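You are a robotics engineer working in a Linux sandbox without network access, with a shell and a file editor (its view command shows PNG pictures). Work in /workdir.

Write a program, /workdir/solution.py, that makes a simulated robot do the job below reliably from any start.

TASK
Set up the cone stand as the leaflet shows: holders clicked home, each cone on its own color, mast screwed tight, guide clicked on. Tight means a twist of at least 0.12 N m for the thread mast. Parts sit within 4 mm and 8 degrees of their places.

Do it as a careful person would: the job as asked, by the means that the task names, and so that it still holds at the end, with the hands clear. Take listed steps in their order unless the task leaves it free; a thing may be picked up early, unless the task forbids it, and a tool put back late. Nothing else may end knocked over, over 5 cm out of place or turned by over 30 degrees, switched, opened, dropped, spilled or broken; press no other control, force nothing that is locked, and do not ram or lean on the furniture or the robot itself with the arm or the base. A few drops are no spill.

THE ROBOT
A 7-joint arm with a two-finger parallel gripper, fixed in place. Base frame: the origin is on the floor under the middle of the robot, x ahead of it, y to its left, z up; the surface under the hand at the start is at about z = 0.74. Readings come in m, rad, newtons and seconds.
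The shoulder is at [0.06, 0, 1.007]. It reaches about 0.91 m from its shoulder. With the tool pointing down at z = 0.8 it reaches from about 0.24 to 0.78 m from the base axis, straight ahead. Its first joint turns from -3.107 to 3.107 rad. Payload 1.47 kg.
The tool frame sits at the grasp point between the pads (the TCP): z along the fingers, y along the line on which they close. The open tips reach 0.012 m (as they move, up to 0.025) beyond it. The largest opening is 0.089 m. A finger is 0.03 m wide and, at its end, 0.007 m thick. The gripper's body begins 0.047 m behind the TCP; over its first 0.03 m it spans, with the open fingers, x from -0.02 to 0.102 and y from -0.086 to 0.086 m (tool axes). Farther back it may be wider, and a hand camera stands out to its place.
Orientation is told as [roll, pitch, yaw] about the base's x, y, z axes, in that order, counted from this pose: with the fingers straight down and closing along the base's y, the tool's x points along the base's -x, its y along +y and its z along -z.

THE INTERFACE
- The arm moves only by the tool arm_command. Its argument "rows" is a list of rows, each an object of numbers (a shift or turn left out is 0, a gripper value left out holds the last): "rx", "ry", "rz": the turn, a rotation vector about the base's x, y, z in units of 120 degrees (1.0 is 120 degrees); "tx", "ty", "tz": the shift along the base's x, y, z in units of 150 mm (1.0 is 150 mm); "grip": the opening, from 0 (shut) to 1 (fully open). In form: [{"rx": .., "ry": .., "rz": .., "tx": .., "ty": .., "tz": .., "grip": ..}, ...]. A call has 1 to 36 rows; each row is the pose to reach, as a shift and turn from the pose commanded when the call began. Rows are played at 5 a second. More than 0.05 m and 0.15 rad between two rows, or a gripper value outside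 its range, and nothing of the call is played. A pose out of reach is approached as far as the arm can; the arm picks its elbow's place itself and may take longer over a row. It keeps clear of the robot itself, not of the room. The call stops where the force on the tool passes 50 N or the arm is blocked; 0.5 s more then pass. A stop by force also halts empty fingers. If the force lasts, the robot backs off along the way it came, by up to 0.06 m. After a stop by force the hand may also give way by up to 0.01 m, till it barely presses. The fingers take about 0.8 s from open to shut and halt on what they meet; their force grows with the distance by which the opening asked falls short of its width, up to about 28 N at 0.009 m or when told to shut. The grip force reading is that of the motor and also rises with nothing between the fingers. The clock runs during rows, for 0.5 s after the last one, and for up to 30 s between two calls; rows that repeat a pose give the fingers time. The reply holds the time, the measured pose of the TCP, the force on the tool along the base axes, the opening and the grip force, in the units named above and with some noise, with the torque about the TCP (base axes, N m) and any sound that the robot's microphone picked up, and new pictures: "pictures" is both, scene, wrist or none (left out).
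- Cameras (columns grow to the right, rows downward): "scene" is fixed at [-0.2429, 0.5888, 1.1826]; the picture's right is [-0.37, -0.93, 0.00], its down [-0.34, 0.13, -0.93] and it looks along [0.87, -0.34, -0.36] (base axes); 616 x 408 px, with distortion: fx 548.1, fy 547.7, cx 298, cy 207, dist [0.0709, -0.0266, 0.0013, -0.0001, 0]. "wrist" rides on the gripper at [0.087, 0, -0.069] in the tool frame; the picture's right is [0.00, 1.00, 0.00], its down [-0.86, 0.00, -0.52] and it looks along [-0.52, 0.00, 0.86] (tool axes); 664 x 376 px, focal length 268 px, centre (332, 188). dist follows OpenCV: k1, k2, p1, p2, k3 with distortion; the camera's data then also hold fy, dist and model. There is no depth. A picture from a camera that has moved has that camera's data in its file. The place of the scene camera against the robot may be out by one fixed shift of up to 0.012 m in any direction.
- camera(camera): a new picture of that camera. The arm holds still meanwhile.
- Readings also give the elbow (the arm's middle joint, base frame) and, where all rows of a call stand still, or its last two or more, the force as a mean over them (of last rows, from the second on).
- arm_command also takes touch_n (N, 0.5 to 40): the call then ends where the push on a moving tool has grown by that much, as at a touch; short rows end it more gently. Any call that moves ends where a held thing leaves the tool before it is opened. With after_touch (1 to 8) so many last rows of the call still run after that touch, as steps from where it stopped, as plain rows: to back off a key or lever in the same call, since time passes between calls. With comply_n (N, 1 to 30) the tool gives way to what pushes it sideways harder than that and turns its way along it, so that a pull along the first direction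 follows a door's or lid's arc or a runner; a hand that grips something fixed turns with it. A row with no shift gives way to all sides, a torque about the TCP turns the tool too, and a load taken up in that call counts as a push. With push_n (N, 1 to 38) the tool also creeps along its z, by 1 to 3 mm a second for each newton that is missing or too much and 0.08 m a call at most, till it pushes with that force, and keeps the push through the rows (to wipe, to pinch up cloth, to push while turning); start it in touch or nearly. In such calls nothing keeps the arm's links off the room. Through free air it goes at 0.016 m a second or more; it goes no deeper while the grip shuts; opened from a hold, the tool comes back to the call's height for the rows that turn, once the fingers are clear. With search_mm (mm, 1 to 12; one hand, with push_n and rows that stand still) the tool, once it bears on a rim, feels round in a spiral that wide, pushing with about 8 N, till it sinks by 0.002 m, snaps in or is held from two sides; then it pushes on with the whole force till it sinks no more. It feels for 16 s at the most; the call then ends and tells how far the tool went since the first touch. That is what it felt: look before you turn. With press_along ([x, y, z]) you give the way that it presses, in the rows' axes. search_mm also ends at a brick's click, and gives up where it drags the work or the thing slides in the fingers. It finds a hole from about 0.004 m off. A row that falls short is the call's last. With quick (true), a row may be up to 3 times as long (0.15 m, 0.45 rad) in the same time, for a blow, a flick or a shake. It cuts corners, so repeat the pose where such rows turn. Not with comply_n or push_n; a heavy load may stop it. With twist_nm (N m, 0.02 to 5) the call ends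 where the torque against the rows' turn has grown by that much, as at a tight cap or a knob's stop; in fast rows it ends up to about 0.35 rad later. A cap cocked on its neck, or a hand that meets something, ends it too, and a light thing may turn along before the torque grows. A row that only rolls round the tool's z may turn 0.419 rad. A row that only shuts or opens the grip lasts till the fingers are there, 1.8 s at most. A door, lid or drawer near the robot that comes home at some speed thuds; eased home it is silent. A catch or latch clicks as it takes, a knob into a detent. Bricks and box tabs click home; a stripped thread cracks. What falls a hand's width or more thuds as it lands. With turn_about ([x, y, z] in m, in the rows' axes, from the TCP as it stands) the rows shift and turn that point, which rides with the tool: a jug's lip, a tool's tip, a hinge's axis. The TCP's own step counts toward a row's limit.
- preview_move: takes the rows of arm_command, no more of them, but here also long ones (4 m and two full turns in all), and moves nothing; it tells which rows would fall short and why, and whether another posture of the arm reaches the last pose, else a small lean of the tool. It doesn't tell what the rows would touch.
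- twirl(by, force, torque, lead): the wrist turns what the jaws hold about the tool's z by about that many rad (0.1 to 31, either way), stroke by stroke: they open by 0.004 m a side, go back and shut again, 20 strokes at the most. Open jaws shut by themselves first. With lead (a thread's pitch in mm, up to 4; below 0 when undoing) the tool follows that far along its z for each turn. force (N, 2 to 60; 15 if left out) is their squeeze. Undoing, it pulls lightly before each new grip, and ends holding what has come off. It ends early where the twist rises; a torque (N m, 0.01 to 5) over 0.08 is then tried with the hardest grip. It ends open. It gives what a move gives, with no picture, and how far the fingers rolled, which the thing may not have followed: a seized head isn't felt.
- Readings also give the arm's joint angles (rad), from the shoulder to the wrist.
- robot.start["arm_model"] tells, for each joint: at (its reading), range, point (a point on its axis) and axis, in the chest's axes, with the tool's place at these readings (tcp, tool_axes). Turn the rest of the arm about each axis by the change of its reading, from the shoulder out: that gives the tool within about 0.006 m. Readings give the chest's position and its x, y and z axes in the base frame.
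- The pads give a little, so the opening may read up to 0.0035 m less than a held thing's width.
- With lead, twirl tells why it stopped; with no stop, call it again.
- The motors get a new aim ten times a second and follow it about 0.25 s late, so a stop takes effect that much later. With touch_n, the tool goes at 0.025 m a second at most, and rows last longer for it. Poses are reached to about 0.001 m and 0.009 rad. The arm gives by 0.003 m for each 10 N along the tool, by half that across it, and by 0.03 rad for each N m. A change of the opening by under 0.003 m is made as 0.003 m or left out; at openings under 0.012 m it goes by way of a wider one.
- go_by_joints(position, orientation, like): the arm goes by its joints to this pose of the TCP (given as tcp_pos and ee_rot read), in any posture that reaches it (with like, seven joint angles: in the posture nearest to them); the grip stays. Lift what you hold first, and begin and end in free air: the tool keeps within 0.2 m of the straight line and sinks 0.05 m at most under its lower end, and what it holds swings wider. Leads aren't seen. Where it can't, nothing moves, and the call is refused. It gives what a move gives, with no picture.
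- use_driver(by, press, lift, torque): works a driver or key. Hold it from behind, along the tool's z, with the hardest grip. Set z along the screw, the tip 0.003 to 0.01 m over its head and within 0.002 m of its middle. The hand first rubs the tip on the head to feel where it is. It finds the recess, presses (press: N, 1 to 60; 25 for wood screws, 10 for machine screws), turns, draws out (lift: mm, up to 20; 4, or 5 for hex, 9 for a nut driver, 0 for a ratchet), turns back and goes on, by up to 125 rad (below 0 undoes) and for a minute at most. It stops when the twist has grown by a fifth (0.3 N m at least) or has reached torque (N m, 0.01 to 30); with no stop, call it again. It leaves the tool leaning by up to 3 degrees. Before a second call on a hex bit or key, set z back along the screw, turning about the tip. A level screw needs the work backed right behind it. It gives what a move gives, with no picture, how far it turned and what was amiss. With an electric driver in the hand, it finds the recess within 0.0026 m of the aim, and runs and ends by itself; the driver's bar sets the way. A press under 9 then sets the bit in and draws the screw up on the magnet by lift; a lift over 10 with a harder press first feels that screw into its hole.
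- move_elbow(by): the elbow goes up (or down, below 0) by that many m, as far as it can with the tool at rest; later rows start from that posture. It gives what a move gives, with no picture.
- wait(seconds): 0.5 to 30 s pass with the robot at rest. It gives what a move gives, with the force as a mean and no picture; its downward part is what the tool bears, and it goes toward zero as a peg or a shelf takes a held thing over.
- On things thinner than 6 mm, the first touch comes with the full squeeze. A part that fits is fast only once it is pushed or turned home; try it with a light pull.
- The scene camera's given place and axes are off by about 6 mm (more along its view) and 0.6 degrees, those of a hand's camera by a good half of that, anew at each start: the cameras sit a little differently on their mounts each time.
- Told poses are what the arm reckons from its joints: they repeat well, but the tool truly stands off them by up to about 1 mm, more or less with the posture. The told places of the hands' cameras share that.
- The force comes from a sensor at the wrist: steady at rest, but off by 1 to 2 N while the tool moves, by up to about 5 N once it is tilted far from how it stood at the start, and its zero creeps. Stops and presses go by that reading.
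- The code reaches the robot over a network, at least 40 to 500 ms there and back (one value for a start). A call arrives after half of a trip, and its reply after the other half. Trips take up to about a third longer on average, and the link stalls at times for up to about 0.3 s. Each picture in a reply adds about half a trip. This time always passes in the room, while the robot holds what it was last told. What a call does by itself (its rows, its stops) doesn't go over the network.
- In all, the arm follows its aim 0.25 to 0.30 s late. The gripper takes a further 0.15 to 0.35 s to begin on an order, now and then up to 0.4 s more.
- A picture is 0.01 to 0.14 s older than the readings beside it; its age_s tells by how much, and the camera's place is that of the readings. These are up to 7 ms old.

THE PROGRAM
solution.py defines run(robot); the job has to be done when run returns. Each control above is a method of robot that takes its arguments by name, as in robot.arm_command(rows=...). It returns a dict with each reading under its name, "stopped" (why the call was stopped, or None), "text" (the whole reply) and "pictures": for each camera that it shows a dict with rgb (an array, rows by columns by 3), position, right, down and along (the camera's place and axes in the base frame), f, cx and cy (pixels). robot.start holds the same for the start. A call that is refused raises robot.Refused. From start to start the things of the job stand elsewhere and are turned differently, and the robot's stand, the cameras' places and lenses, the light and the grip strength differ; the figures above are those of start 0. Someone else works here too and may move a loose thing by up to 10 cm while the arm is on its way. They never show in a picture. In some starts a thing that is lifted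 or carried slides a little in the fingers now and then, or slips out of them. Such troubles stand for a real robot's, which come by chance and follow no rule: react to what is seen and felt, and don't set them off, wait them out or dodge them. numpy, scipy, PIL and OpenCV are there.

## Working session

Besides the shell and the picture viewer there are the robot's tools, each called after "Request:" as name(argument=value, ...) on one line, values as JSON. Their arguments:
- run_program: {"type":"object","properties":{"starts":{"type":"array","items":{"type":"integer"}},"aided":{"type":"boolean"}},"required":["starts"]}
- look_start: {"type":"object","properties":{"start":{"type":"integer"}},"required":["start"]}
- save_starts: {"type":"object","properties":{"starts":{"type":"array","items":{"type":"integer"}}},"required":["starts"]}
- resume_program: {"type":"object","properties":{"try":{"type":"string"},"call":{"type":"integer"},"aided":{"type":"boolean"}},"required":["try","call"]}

Start 0 reads:
time: 0.0
tcp_pos: [0.4032, 0.2271, 1.0377]
ee_rot: [0.0, 0.0, 0.0]
ft_force: [0.0, 0.0, 0.0]
moment: [0.0, 0.0, 0.0]
grip_width: 0.0888
finger_force: 0.0
joint angles: [0.85, -0.236, -0.237, 2.077, -0.058, 1.293, -2.508]
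elbow: [0.0569, -0.0221, 1.304]
chest position: [-0.0001, 0.0001, 1.0071]
chest axes: [[1.0, 0.0002, 0.0], [-0.0002, 1.0, 0.0], [0.0, 0.0, 1.0]]
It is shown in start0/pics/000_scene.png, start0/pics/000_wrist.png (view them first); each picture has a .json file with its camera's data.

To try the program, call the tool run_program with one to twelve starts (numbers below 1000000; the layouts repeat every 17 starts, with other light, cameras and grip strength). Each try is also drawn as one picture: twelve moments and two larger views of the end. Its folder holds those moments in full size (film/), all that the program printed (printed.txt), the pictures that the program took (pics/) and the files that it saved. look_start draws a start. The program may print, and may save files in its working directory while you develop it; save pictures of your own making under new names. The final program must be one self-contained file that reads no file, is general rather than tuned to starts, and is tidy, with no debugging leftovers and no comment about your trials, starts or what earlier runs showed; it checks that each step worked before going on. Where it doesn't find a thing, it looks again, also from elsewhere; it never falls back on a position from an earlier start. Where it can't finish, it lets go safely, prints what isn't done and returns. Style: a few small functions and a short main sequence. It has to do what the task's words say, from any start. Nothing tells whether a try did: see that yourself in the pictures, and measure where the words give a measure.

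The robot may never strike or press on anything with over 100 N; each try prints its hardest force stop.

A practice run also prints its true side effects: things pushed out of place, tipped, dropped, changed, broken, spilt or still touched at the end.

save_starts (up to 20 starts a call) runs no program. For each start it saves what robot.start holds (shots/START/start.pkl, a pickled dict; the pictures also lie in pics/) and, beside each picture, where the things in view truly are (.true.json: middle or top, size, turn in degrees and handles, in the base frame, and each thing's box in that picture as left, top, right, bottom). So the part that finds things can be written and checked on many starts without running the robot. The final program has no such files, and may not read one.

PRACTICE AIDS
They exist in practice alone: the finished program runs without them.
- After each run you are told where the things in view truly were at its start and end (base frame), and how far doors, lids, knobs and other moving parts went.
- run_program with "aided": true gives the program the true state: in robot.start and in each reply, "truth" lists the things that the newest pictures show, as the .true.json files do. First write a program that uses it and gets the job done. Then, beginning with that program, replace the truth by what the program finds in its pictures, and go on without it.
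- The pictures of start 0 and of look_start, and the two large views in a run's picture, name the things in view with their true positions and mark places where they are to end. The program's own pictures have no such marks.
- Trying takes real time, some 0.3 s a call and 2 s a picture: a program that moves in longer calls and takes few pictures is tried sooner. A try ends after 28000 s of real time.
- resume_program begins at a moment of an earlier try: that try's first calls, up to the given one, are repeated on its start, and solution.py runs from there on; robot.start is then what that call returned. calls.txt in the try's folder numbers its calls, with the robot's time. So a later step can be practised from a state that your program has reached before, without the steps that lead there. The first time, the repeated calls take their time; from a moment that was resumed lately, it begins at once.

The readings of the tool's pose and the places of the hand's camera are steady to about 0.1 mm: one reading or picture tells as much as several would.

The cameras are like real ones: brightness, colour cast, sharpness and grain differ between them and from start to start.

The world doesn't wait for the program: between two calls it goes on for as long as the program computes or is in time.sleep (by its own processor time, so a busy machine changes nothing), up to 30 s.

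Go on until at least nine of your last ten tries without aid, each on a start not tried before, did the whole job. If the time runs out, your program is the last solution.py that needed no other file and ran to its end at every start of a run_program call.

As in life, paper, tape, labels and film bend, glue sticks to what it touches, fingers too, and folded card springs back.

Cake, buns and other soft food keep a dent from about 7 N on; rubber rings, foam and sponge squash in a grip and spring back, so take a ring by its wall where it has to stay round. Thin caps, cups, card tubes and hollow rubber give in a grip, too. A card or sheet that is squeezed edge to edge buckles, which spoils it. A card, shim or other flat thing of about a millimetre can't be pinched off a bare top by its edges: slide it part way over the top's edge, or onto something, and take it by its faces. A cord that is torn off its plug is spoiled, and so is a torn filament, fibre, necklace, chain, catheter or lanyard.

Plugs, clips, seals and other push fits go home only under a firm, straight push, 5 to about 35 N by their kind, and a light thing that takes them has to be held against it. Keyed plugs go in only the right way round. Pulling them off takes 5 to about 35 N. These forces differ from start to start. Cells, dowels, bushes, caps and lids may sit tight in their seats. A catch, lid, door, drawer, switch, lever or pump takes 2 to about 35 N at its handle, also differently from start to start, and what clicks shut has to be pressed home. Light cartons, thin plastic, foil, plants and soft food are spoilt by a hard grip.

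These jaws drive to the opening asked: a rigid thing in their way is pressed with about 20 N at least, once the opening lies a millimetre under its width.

```bash
cd /workdir; ls -laR . | head -50; cat start0/pics/*.json; nproc; free -g; python3 -c "import cv2, scipy, numpy; print(cv2.__version__, scipy.__version__, numpy.__version__)"; python3 --version
```

```text
.:
total 16
drwxr-xr-x  4 agent agent 4096 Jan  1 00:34 .
drwxr-xr-x 22 root  root  4096 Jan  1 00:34 ..
drwxr-xr-x  2 agent agent 4096 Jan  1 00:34 pics
drwxr-xr-x  3 agent agent 4096 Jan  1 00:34 start0

./pics:
total 8
drwxr-xr-x 2 agent agent 4096 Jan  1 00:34 .
drwxr-xr-x 4 agent agent 4096 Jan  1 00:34 ..

./start0:
total 12
drwxr-xr-x 3 agent agent 4096 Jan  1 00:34 .
drwxr-xr-x 4 agent agent 4096 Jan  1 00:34 ..
drwxr-xr-x 2 agent agent 4096 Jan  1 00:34 pics

./start0/pics:
total 744
drwxr-xr-x 2 agent agent   4096 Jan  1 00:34 .
drwxr-xr-x 3 agent agent   4096 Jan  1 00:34 ..
-rw-r--r-- 1 agent agent    278 Jan  1  1970 000_scene.json
-rw-r--r-- 1 agent agent 399311 Jan  1  1970 000_scene.png
-rw-r--r-- 1 agent agent    197 Jan  1  1970 000_wrist.json
-rw-r--r-- 1 agent agent 341471 Jan  1  1970 000_wrist.png
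{"position": [-0.2429, 0.5888, 1.1826], "right": [-0.3679, -0.9298, 0.0], "down": [-0.3365, 0.1331, -0.9322], "along": [0.8668, -0.343, -0.3618], "f": 548.1, "cx": 298.0, "cy": 207.0, "fy": 547.7, "dist": [0.0709, -0.0266, 0.0013, -0.0001, 0], "model": "radial", "age_s": 0.032}{"position": [0.3167, 0.2267, 1.1069], "right": [0.0011, 1.0, -0.0004], "down": [0.8564, -0.0007, 0.5163], "along": [0.5163, -0.0009, -0.8564], "f": 267.7, "cx": 332.0, "cy": 188.0, "age_s": 0.036}2
               total        used        free      shared  buff/cache   available
Mem:               3           0           3           0           0           3
Swap:              0           0           0
4.12.0 1.16.1 2.3.5
Python 3.13.15
```

View /workdir/start0/pics/000_scene.png

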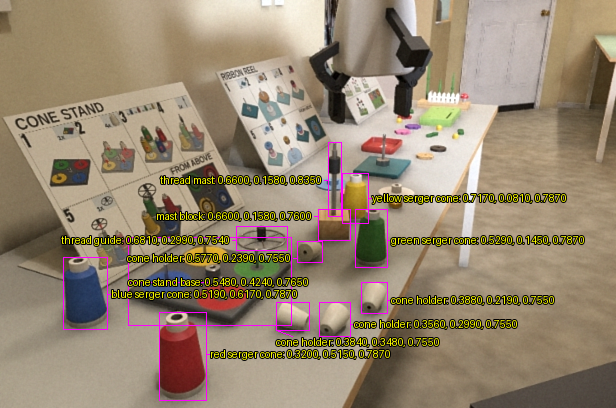

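View /workdir/start0/pics/000_wrist.png

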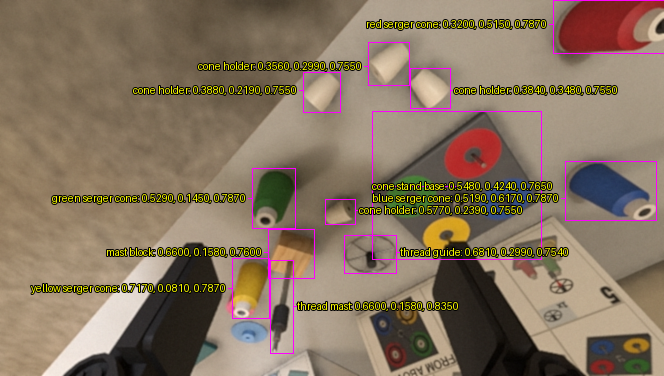

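Request:
save_starts(starts=[0,1,2,3,4,5,6,7,8,9,10,11,12,13,14,15,16])

```text
shots/0: start.pkl, pics/000_scene.true.json, pics/000_wrist.true.json
shots/1: start.pkl, pics/000_scene.true.json, pics/000_wrist.true.json
shots/2: start.pkl, pics/000_scene.true.json, pics/000_wrist.true.json
shots/3: start.pkl, pics/000_scene.true.json, pics/000_wrist.true.json
shots/4: start.pkl, pics/000_scene.true.json, pics/000_wrist.true.json
shots/5: start.pkl, pics/000_scene.true.json, pics/000_wrist.true.json
shots/6: start.pkl, pics/000_scene.true.json, pics/000_wrist.true.json
shots/7: start.pkl, pics/000_scene.true.json, pics/000_wrist.true.json
shots/8: start.pkl, pics/000_scene.true.json, pics/000_wrist.true.json
shots/9: start.pkl, pics/000_scene.true.json, pics/000_wrist.true.json
shots/10: start.pkl, pics/000_scene.true.json, pics/000_wrist.true.json
shots/11: start.pkl, pics/000_scene.true.json, pics/000_wrist.true.json
shots/12: start.pkl, pics/000_scene.true.json, pics/000_wrist.true.json
shots/13: start.pkl, pics/000_scene.true.json, pics/000_wrist.true.json
shots/14: start.pkl, pics/000_scene.true.json, pics/000_wrist.true.json
shots/15: start.pkl, pics/000_scene.true.json, pics/000_wrist.true.json
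shots/16: start.pkl, pics/000_scene.true.json, pics/000_wrist.true.json
```

Request:
look_start(start=1)

```text
time: 0.0
tcp_pos: [0.4639, 0.2645, 1.0254]
ee_rot: [0.0, 0.002, 0.0]
ft_force: [0.0, 0.0, 0.0]
moment: [0.0, 0.0, 0.0]
grip_width: 0.0888
finger_force: 0.0
joint angles: [0.525, 0.016, 0.054, 1.855, 0.0, 1.272, -2.562]
elbow: [0.1077, 0.0309, 1.2992]
chest position: [-0.0, -0.0001, 1.007]
chest axes: [[1.0, 0.0002, 0.0], [-0.0002, 1.0, 0.0], [0.0, 0.0, 1.0]]
pictures: runs/002_start1/pics/000_scene.png, runs/002_start1/pics/000_wrist.png
```

```bash
cd /workdir; ls -R shots/0 runs; cat shots/0/pics/000_scene.true.json; echo; cat shots/0/pics/000_wrist.true.json; python3 -c "
import pickle
d=pickle.load(open('shots/0/start.pkl','rb'))
for k,v in d.items():
    if k=='pictures':
        for c,p in v.items(): print(c,{a:(b if a!='rgb' else b.shape) for a,b in p.items()})
    else: print(k,v)
"
```

```text
runs:
002_start1

runs/002_start1:
pics

runs/002_start1/pics:
000_scene.json
000_scene.png
000_wrist.json
000_wrist.png

shots/0:
pics
start.pkl

shots/0/pics:
000_scene.json
000_scene.png
000_scene.true.json
000_wrist.json
000_wrist.png
000_wrist.true.json
{"time_s": 0.0, "things": [{"name": "cone stand base", "centre": [0.548, 0.424, 0.765], "size": [0.19, 0.19, 0.051], "yaw": 133.0, "tilt": 0, "foot_top_z": [0.74, 0.791], "box": [128, 237, 291, 325]}, {"name": "yellow serger cone", "centre": [0.717, 0.081, 0.787], "size": [0.055, 0.055, 0.094], "yaw": 8.0, "tilt": 0, "foot_top_z": [0.74, 0.834], "box": [342, 173, 368, 223]}, {"name": "green serger cone", "centre": [0.529, 0.145, 0.787], "size": [0.055, 0.055, 0.094], "yaw": 119.0, "tilt": 0, "foot_top_z": [0.74, 0.834], "box": [355, 209, 387, 267]}, {"name": "red serger cone", "centre": [0.32, 0.515, 0.787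], "size": [0.055, 0.055, 0.094], "yaw": 33.0, "tilt": 0, "foot_top_z": [0.74, 0.834], "box": [159, 312, 206, 400]}, {"name": "blue serger cone", "centre": [0.519, 0.617, 0.787], "size": [0.055, 0.055, 0.094], "yaw": 47.0, "tilt": 0, "foot_top_z": [0.74, 0.834], "box": [63, 257, 107, 329]}, {"name": "thread mast", "centre": [0.66, 0.158, 0.835], "size": [0.022, 0.022, 0.179], "yaw": -114.0, "tilt": 0, "foot_top_z": [0.746, 0.925], "box": [328, 142, 341, 216]}, {"name": "thread guide", "centre": [0.681, 0.299, 0.754], "size": [0.097, 0.097, 0.029], "yaw": -131.0, "tilt": 0, "foot_top_z": [0.739, 0.768], "box": [236, 226, 287, 250]}, {"name": "cone holder", "centre": [0.356, 0.299, 0.755], "size": [0.033, 0.033, 0.04], "yaw": 129.0, "tilt": 100, "foot_top_z": [0.735, 0.775], "box": [319, 302, 350, 336]}, {"name": "cone holder", "centre": [0.384, 0.348, 0.755], "size": [0.033, 0.033, 0.04], "yaw": -132.0, "tilt": 100, "foot_top_z": [0.735, 0.775], "box": [276, 302, 309, 330]}, {"name": "cone holder", "centre": [0.388, 0.219, 0.755], "size": [0.033, 0.033, 0.04], "yaw": 137.0, "tilt": 100, "foot_top_z": [0.735, 0.775], "box": [361, 282, 387, 313]}, {"name": "cone holder", "centre": [0.577, 0.239, 0.755], "size": [0.033, 0.033, 0.04], "yaw": -55.0, "tilt": 100, "foot_top_z": [0.735, 0.775], "box": [297, 241, 322, 262]}, {"name": "mast block", "centre": [0.66, 0.158, 0.76], "size": [0.06, 0.06, 0.04], "yaw": -24.0, "tilt": 0, "foot_top_z": [0.74, 0.78], "box": [318, 209, 350, 240]}]}
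{"time_s": 0.0, "things": [{"name": "cone stand base", "centre": [0.548, 0.424, 0.765], "size": [0.19, 0.19, 0.051], "yaw": 133.0, "tilt": 0, "foot_top_z": [0.74, 0.791], "box": [372, 111, 541, 259]}, {"name": "yellow serger cone", "centre": [0.717, 0.081, 0.787], "size": [0.055, 0.055, 0.094], "yaw": 8.0, "tilt": 0, "foot_top_z": [0.74, 0.834], "box": [232, 258, 269, 318]}, {"name": "green serger cone", "centre": [0.529, 0.145, 0.787], "size": [0.055, 0.055, 0.094], "yaw": 119.0, "tilt": 0, "foot_top_z": [0.74, 0.834], "box": [252, 168, 295, 228]}, {"name": "red serger cone", "centre": [0.32, 0.515, 0.787], "size": [0.055, 0.055, 0.094], "yaw": 33.0, "tilt": 0, "foot_top_z": [0.74, 0.834], "box": [553, 0, 664, 53]}, {"name": "blue serger cone", "centre": [0.519, 0.617, 0.787], "size": [0.055, 0.055, 0.094], "yaw": 47.0, "tilt": 0, "foot_top_z": [0.74, 0.834], "box": [565, 161, 656, 220]}, {"name": "thread mast", "centre": [0.66, 0.158, 0.835], "size": [0.022, 0.022, 0.179], "yaw": -114.0, "tilt": 0, "foot_top_z": [0.746, 0.925], "box": [270, 260, 293, 353]}, {"name": "thread guide", "centre": [0.681, 0.299, 0.754], "size": [0.097, 0.097, 0.029], "yaw": -131.0, "tilt": 0, "foot_top_z": [0.739, 0.768], "box": [344, 235, 396, 273]}, {"name": "cone holder", "centre": [0.356, 0.299, 0.755], "size": [0.033, 0.033, 0.04], "yaw": 129.0, "tilt": 100, "foot_top_z": [0.735, 0.775], "box": [368, 42, 409, 85]}, {"name": "cone holder", "centre": [0.384, 0.348, 0.755], "size": [0.033, 0.033, 0.04], "yaw": -132.0, "tilt": 100, "foot_top_z": [0.735, 0.775], "box": [410, 68, 450, 108]}, {"name": "cone holder", "centre": [0.388, 0.219, 0.755], "size": [0.033, 0.033, 0.04], "yaw": 137.0, "tilt": 100, "foot_top_z": [0.735, 0.775], "box": [303, 72, 340, 112]}, {"name": "cone holder", "centre":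 [0.577, 0.239, 0.755], "size": [0.033, 0.033, 0.04], "yaw": -55.0, "tilt": 100, "foot_top_z": [0.735, 0.775], "box": [325, 199, 355, 224]}, {"name": "mast block", "centre": [0.66, 0.158, 0.76], "size": [0.06, 0.06, 0.04], "yaw": -24.0, "tilt": 0, "foot_top_z": [0.74, 0.78], "box": [268, 229, 314, 278]}]}stopped None
text time: 0.0
tcp_pos: [0.4032, 0.2271, 1.0377]
ee_rot: [0.0, 0.0, 0.0]
ft_force: [0.0, 0.0, 0.0]
moment: [0.0, 0.0, 0.0]
grip_width: 0.0888
finger_force: 0.0
joint angles: [0.85, -0.236, -0.237, 2.077, -0.058, 1.293, -2.508]
elbow: [0.0569, -0.0221, 1.304]
chest position: [-0.0001, 0.0001, 1.0071]
chest axes: [[1.0, 0.0002, 0.0], [-0.0002, 1.0, 0.0], [0.0, 0.0, 1.0]]
time 0.0
tcp_pos [0.4032, 0.2271, 1.0377]
ee_rot [0.0, 0.0, 0.0]
ft_force [0.0, 0.0, 0.0]
moment [0.0, 0.0, 0.0]
grip_width 0.0888
finger_force 0.0
joint angles [0.85, -0.236, -0.237, 2.077, -0.058, 1.293, -2.508]
elbow [0.0569, -0.0221, 1.304]
chest position [-0.0001, 0.0001, 1.0071]
chest axes [[1.0, 0.0002, 0.0], [-0.0002, 1.0, 0.0], [0.0, 0.0, 1.0]]
scene {'position': array([-0.2429,  0.5888,  1.1826]), 'right': array([-0.3679, -0.9298,  0.    ]), 'down': array([-0.3365,  0.1331, -0.9322]), 'along': array([ 0.8668, -0.343 , -0.3618]), 'f': 548.1, 'cx': 298.0, 'cy': 207.0, 'fy': 547.7, 'dist': array([ 0.0709, -0.0266,  0.0013, -0.0001,  0.    ]), 'model': 'radial', 'age_s': 0.032, 'rgb': (408, 616, 3)}
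wrist {'position': array([0.3167, 0.2267, 1.1069]), 'right': array([ 1.1e-03,  1.0e+00, -4.0e-04]), 'down': array([ 8.564e-01, -7.000e-04,  5.163e-01]), 'along': array([ 0.5163, -0.0009, -0.8564]), 'f': 267.7, 'cx': 332.0, 'cy': 188.0, 'age_s': 0.036, 'rgb': (376, 664, 3)}
arm_model {'at': [0.84928, -0.2351, -0.23702, 2.07729, -0.05707, 1.29329, -2.50769], 'range': [[-3.05433, 3.05433], [-2.02458, 2.05949], [-3.05433, 3.05433], [-0.05236, 3.15905], [-3.05433, 3.05433], [-1.65806, 3.10669], [-3.05433, 3.05433]], 'point': [[0.06, 0.0, 0.0], [0.06, 0.0, 0.0], [0.0149, -0.0512, 0.2849], [0.057, -0.0221, 0.2968], [0.342, 0.1821, 0.2775], [0.342, 0.1821, 0.2775], [0.4032, 0.2271, 0.1805]], 'axis': [[0.0, 0.0, 1.0], [-0.7508, 0.6605, 0.0], [-0.1539, -0.1749, 0.9725], [-0.579, 0.8135, 0.0547], [0.7748, 0.5699, -0.2737], [-0.5926, 0.8055, -0.0001], [0.0003, 0.0, -1.0]], 'slides': [False, False, False, False, False, False, False], 'tcp': [0.4033, 0.2271, 0.0307], 'tool_axes': [[-1.0, -0.0004, -0.0003], [-0.0004, 1.0, 0.0], [0.0003, 0.0, -1.0]]}
```

View /workdir/runs/002_start1/pics/000_scene.png

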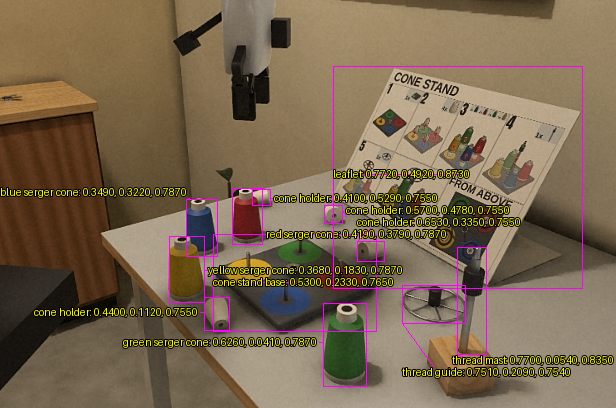

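View /workdir/runs/002_start1/pics/000_wrist.png

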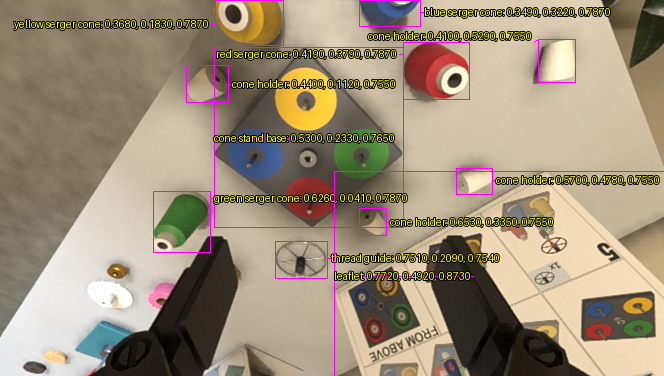

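```bash
cd /workdir; mkdir -p dev; cat > dev/mont.py <<'E'
import pickle, numpy as np, cv2, json
for g,ss in enumerate([range(0,6),range(6,12),range(12,17)]):
    rows=[]
    for s in ss:
        d=pickle.load(open(f'shots/{s}/start.pkl','rb'))
        a=d['pictures']['scene']['rgb']; b=d['pictures']['wrist']['rgb']
        im=np.zeros((408,616+664,3),np.uint8)
        im[:a.shape[0],:a.shape[1]]=a[:408,:616]; im[:b.shape[0],616:616+b.shape[1]]=b
        cv2.putText(im,str(s),(5,25),0,0.9,(255,255,0),2)
        rows.append(im)
        print(s,a.shape,b.shape,d['tcp_pos'],d['pictures']['scene']['position'],d['pictures']['scene']['f'],d['pictures']['wrist']['f'],[k for k in d['pictures']['wrist']], d['joint angles'])
    for h in range(0,len(rows),3):
        cv2.imwrite(f'dev/m{g}_{h}.png',np.vstack(rows[h:h+3])[...,::-1])
E
python3 dev/mont.py
cat > dev/lay.py <<'E'
import json
for s in range(17):
    T={}
    for c in ('scene','wrist'):
        for t in json.load(open(f'shots/{s}/pics/000_{c}.true.json'))['things']:
            T[(t['name'],tuple(t['centre']))]=t
    print('==',s)
    for k,t in sorted(T.items()):
        print('  ',t['name'],t['centre'],t['size'],t['yaw'],t['tilt'], 'r=%.2f'%((t['centre'][0]-.06)**2+t['centre'][1]**2)**.5)
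E
python3 dev/lay.py | head -90
```

```text
0 (408, 616, 3) (376, 664, 3) [0.4032, 0.2271, 1.0377] [-0.2429  0.5888  1.1826] 548.1 267.7 ['position', 'right', 'down', 'along', 'f', 'cx', 'cy', 'age_s', 'rgb'] [0.85, -0.236, -0.237, 2.077, -0.058, 1.293, -2.508]
1 (408, 616, 3) (376, 664, 3) [0.4639, 0.2645, 1.0254] [ 0.6455 -0.5356  1.2359] 554.2 267.7 ['position', 'right', 'down', 'along', 'f', 'cx', 'cy', 'age_s', 'rgb'] [0.525, 0.016, 0.054, 1.855, 0.0, 1.272, -2.562]
2 (408, 616, 3) (376, 664, 3) [0.4595, 0.0937, 1.0812] [ 0.7533 -0.5445  1.2036] 538.5 267.7 ['position', 'right', 'down', 'along', 'f', 'cx', 'cy', 'age_s', 'rgb'] [1.576, -0.574, -1.012, 1.93, -0.48, 1.545, -2.482]
3 (408, 616, 3) (376, 664, 3) [0.46, -0.0511, 1.0151] [ 0.7046 -0.6372  1.128 ] 554.2 267.7 ['position', 'right', 'down', 'along', 'f', 'cx', 'cy', 'age_s', 'rgb'] [-1.665, -0.892, 1.096, 2.098, 0.764, 1.562, 2.353]
4 (408, 616, 3) (376, 664, 3) [0.2309, 0.4522, 1.0895] [-0.302   0.4652  1.0802] 554.2 267.7 ['position', 'right', 'down', 'along', 'f', 'cx', 'cy', 'age_s', 'rgb'] [1.176, 0.019, 0.033, 1.667, 0.0, 1.456, -1.932]
5 (408, 616, 3) (376, 664, 3) [0.4598, -0.0517, 1.0501] [ 0.6735 -0.5855  1.1893] 554.2 267.7 ['position', 'right', 'down', 'along', 'f', 'cx', 'cy', 'age_s', 'rgb'] [-1.628, -0.803, 1.052, 2.018, 0.674, 1.593, 2.414]
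6 (408, 616, 3) (376, 664, 3) [0.313, 0.311, 1.0356] [ 1.1605 -0.7303  1.2713] 554.2 267.7 ['position', 'right', 'down', 'along', 'f', 'cx', 'cy', 'age_s', 'rgb'] [0.867, -0.264, 0.017, 2.117, 0.005, 1.288, -2.258]
7 (408, 616, 3) (376, 664, 3) [0.4854, -0.0128, 1.0244] [-0.287   0.8217  1.1161] 551.3 267.7 ['position', 'right', 'down', 'along', 'f', 'cx', 'cy', 'age_s', 'rgb'] [1.471, -0.688, -1.159, 2.025, -0.627, 1.459, -2.648]
8 (408, 616, 3) (376, 664, 3) [0.4745, 0.0726, 1.0851] [ 0.8664 -0.5403  1.0918] 549.9 267.7 ['position', 'right', 'down', 'along', 'f', 'cx', 'cy', 'age_s', 'rgb'] [1.574, -0.555, -1.063, 1.885, -0.478, 1.552, -2.548]
9 (408, 616, 3) (376, 664, 3) [0.4037, 0.3494, 1.0824] [ 0.8725 -0.4043  1.1615] 497.0 267.7 ['position', 'right', 'down', 'along', 'f', 'cx', 'cy', 'age_s', 'rgb'] [0.766, 0.042, 0.028, 1.662, -0.002, 1.44, -2.347]
10 (408, 616, 3) (376, 664, 3) [0.2492, 0.4084, 1.0008] [ 0.7805 -0.5798  1.0495] 554.2 267.7 ['position', 'right', 'down', 'along', 'f', 'cx', 'cy', 'age_s', 'rgb'] [1.124, -0.086, 0.012, 2.037, 0.0, 1.19, -2.005]
11 (408, 616, 3) (376, 664, 3) [0.4198, 0.3294, 1.0362] [-0.3893  0.5134  1.2047] 554.2 267.7 ['position', 'right', 'down', 'along', 'f', 'cx', 'cy', 'age_s', 'rgb'] [0.71, 0.03, 0.033, 1.808, -0.003, 1.304, -2.402]
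12 (408, 616, 3) (376, 664, 3) [0.4106, 0.341, 1.0835] [ 0.7772 -0.5031  1.1586] 554.2 267.7 ['position', 'right', 'down', 'along', 'f', 'cx', 'cy', 'age_s', 'rgb'] [0.744, 0.038, 0.03, 1.663, -0.003, 1.442, -2.37]
13 (408, 616, 3) (376, 664, 3) [0.4167, 0.3347, 1.0797] [-0.5486  0.8574  1.3175] 554.2 267.7 ['position', 'right', 'down', 'along', 'f', 'cx', 'cy', 'age_s', 'rgb'] [0.723, 0.035, 0.031, 1.679, -0.002, 1.426, -2.388]
14 (408, 616, 3) (376, 664, 3) [0.2636, 0.4512, 1.0182] [ 0.9495 -0.4064  1.2801] 554.2 267.7 ['position', 'right', 'down', 'along', 'f', 'cx', 'cy', 'age_s', 'rgb'] [1.14, 0.058, 0.009, 1.826, -0.002, 1.258, -1.993]
15 (408, 616, 3) (376, 664, 3) [0.204, 0.4556, 1.0588] [-0.3789  0.5979  1.1567] 554.2 267.7 ['position', 'right', 'down', 'along', 'f', 'cx', 'cy', 'age_s', 'rgb'] [1.243, -0.005, 0.021, 1.784, 0.0, 1.365, -1.878]
16 (408, 616, 3) (376, 664, 3) [0.4976, 0.0013, 1.0462] [ 1.0661 -0.4294  1.0471] 532.2 267.7 ['position', 'right', 'down', 'along', 'f', 'cx', 'cy', 'age_s', 'rgb'] [1.545, -0.634, -1.187, 1.93, -0.585, 1.494, -2.653]
== 0
   blue serger cone [0.519, 0.617, 0.787] [0.055, 0.055, 0.094] 47.0 0 r=0.77
   cone holder [0.356, 0.299, 0.755] [0.033, 0.033, 0.04] 129.0 100 r=0.42
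   cone holder [0.384, 0.348, 0.755] [0.033, 0.033, 0.04] -132.0 100 r=0.48
   cone holder [0.388, 0.219, 0.755] [0.033, 0.033, 0.04] 137.0 100 r=0.39
   cone holder [0.577, 0.239, 0.755] [0.033, 0.033, 0.04] -55.0 100 r=0.57
   cone stand base [0.548, 0.424, 0.765] [0.19, 0.19, 0.051] 133.0 0 r=0.65
   green serger cone [0.529, 0.145, 0.787] [0.055, 0.055, 0.094] 119.0 0 r=0.49
   mast block [0.66, 0.158, 0.76] [0.06, 0.06, 0.04] -24.0 0 r=0.62
   red serger cone [0.32, 0.515, 0.787] [0.055, 0.055, 0.094] 33.0 0 r=0.58
   thread guide [0.681, 0.299, 0.754] [0.097, 0.097, 0.029] -131.0 0 r=0.69
   thread mast [0.66, 0.158, 0.835] [0.022, 0.022, 0.179] -114.0 0 r=0.62
   yellow serger cone [0.717, 0.081, 0.787] [0.055, 0.055, 0.094] 8.0 0 r=0.66
== 1
   blue serger cone [0.349, 0.322, 0.787] [0.055, 0.055, 0.094] -151.0 0 r=0.43
   cone holder [0.41, 0.529, 0.755] [0.033, 0.033, 0.04] -168.0 100 r=0.63
   cone holder [0.44, 0.112, 0.755] [0.033, 0.033, 0.04] -63.0 100 r=0.40
   cone holder [0.57, 0.478, 0.755] [0.033, 0.033, 0.04] 107.0 100 r=0.70
   cone holder [0.653, 0.335, 0.755] [0.033, 0.033, 0.04] 39.0 100 r=0.68
   cone stand base [0.53, 0.233, 0.765] [0.19, 0.19, 0.051] -45.0 0 r=0.52
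   green serger cone [0.626, 0.041, 0.787] [0.055, 0.055, 0.094] 143.0 0 r=0.57
   leaflet [0.772, 0.492, 0.873] [0.42, 0.193, 0.265] -49.0 0 r=0.87
   red serger cone [0.419, 0.379, 0.787] [0.055, 0.055, 0.094] -50.0 0 r=0.52
   thread guide [0.751, 0.209, 0.754] [0.097, 0.097, 0.029] -142.0 0 r=0.72
   thread mast [0.77, 0.054, 0.835] [0.022, 0.022, 0.179] -160.0 0 r=0.71
   yellow serger cone [0.368, 0.183, 0.787] [0.055, 0.055, 0.094] -171.0 0 r=0.36
== 2
   blue serger cone [0.383, 0.471, 0.787] [0.055, 0.055, 0.094] -128.0 0 r=0.57
   cone holder [0.224, 0.337, 0.755] [0.033, 0.033, 0.04] -115.0 100 r=0.37
   cone holder [0.242, 0.214, 0.755] [0.033, 0.033, 0.04] -111.0 100 r=0.28
   cone holder [0.397, 0.095, 0.755] [0.033, 0.033, 0.04] 102.0 100 r=0.35
   cone holder [0.767, 0.079, 0.755] [0.033, 0.033, 0.04] 104.0 100 r=0.71
   cone stand base [0.424, 0.269, 0.765] [0.19, 0.19, 0.051] -45.0 0 r=0.45
   green serger cone [0.626, -0.04, 0.787] [0.055, 0.055, 0.094] -82.0 0 r=0.57
   mast block [0.588, 0.185, 0.76] [0.06, 0.06, 0.04] -12.0 0 r=0.56
   red serger cone [0.158, 0.418, 0.787] [0.055, 0.055, 0.094] -164.0 0 r=0.43
   satin ribbon roll [0.735, -0.028, 0.752] [0.056, 0.056, 0.025] -135.0 0 r=0.68
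   thread guide [0.644, 0.302, 0.754] [0.097, 0.097, 0.029] 138.0 0 r=0.66
   thread mast [0.588, 0.185, 0.835] [0.022, 0.022, 0.179] -102.0 0 r=0.56
   thumb nut [0.665, -0.099, 0.747] [0.03, 0.03, 0.015] -135.0 0 r=0.61
   yellow serger cone [0.505, 0.086, 0.787] [0.055, 0.055, 0.094] 84.0 0 r=0.45
== 3
   blue serger cone [0.384, 0.352, 0.787] [0.055, 0.055, 0.094] 109.0 0 r=0.48
   cone holder [0.279, 0.269, 0.755] [0.033, 0.033, 0.04] -140.0 100 r=0.35
   cone holder [0.553, 0.283, 0.755] [0.033, 0.033, 0.04] 34.0 100 r=0.57
   cone holder [0.675, 0.222, 0.755] [0.033, 0.033, 0.04] 88.0 100 r=0.65
   cone holder [0.766, -0.006, 0.755] [0.033, 0.033, 0.04] -125.0 100 r=0.71
   cone stand base [0.477, 0.14, 0.765] [0.19, 0.19, 0.051] -46.0 0 r=0.44
   green serger cone [0.591, -0.072, 0.787] [0.055, 0.055, 0.094] 111.0 0 r=0.54
   red serger cone [0.337, 0.439, 0.787] [0.055, 0.055, 0.094] -70.0 0 r=0.52
   thread guide [0.737, 0.116, 0.754] [0.097, 0.097, 0.029] -142.0 0 r=0.69
   thread mast [0.848, 0.061, 0.835] [0.022, 0.022, 0.179] -106.0 0 r=0.79
   thumb nut [0.771, -0.205, 0.747] [0.03, 0.03, 0.015] -135.0 0 r=0.74
   yellow serger cone [0.675, -0.035, 0.787] [0.055, 0.055, 0.094] -55.0 0 r=0.62
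== 4
   blue serger cone [0.305, 0.486, 0.787] [0.055, 0.055, 0.094] 161.0 0 r=0.54
   cone holder [0.47, 0.532, 0.755] [0.033, 0.033, 0.04] 165.0 100 r=0.67
   cone holder [0.478, 0.44, 0.755] [0.033, 0.033, 0.04] 124.0 100 r=0.61
   cone holder [0.53, 0.122, 0.755] [0.033, 0.033, 0.04] -61.0 100 r=0.49
   cone holder [0.621, -0.063, 0.755] [0.033, 0.033, 0.04] 3.0 100 r=0.56
   cone stand base [0.422, 0.264, 0.765] [0.19, 0.19, 0.051] -60.0 0 r=0.45
   green serger cone [0.581, 0.039, 0.787] [0.055, 0.055, 0.094] -152.0 0 r=0.52
   red serger cone [0.581, 0.406, 0.787] [0.055, 0.055, 0.094] 153.0 0 r=0.66
   thread guide [0.68, 0.294, 0.754] [0.097, 0.097, 0.029] 94.0 0 r=0.69
   thread mast [0.723, 0.119, 0.835] [0.022, 0.022, 0.179] -138.0 0 r=0.67
   yellow serger cone [0.606, 0.184, 0.787] [0.055, 0.055, 0.094] -116.0 0 r=0.58
== 5
   blue serger cone [0.455, 0.357, 0.787] [0.055, 0.055, 0.094] 41.0 0 r=0.53
   cone holder [0.342, 0.274, 0.755] [0.033, 0.033, 0.04] 73.0 100 r=0.39
   cone holder [0.404, 0.098, 0.755] [0.033, 0.033, 0.04] -33.0 100 r=0.36
   cone holder [0.457, 0.046, 0.755] [0.033, 0.033, 0.04] 83.0 100 r=0.40
   cone holder [0.649, 0.082, 0.755] [0.033, 0.033, 0.04] -126.0 100 r=0.59
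   cone stand base [0.495, 0.198, 0.765] [0.19, 0.19, 0.051] -45.0 0 r=0.48
   green serger cone [0.555, -0.002, 0.787] [0.055, 0.055, 0.094] 142.0 0 r=0.50
   mast block [0.755, 0.051, 0.76] [0.06, 0.06, 0.04] -74.0 0 r=0.70
   red serger cone [0.28, 0.353, 0.787] [0.055, 0.055, 0.094] 24.0 0 r=0.42
   thread guide [0.694, 0.267, 0.754] [0.097, 0.097, 0.029] -138.0 0 r=0.69
   thread mast [0.755, 0.051, 0.835] [0.022, 0.022, 0.179] -164.0 0 r=0.70
   thumb nut [0.735, -0.17, 0.747] [0.03, 0.03, 0.015] -135.0 0 r=0.70
   yellow serger cone [0.533, 0.386, 0.787] [0.055, 0.055, 0.094] 140.0 0 r=0.61
== 6
   blue serger cone [0.403, 0.423, 0.787] [0.055, 0.055, 0.094] 140.0 0 r=0.54
   cone holder [0.295, 0.434, 0.755] [0.033, 0.033, 0.04] 166.0 100 r=0.49
   cone holder [0.431, 0.518, 0.755] [0.033, 0.033, 0.04] -113.0 100 r=0.64
   cone holder [0.511, 0.432, 0.755] [0.033, 0.033, 0.04] 42.0 100 r=0.62
   cone holder [0.735, 0.002, 0.755] [0.033, 0.033, 0.04] 114.0 100 r=0.68
   cone stand base [0.619, 0.322, 0.765] [0.19, 0.19, 0.051] -43.0 0 r=0.65
   green serger cone [0.518, 0.195, 0.787] [0.055, 0.055, 0.094] -2.0 0 r=0.50
   red serger cone [0.638, 0.53, 0.787] [0.055, 0.055, 0.094] 60.0 0 r=0.78
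   thread guide [0.699, 0.112, 0.754] [0.097, 0.097, 0.029] 163.0 0 r=0.65
```

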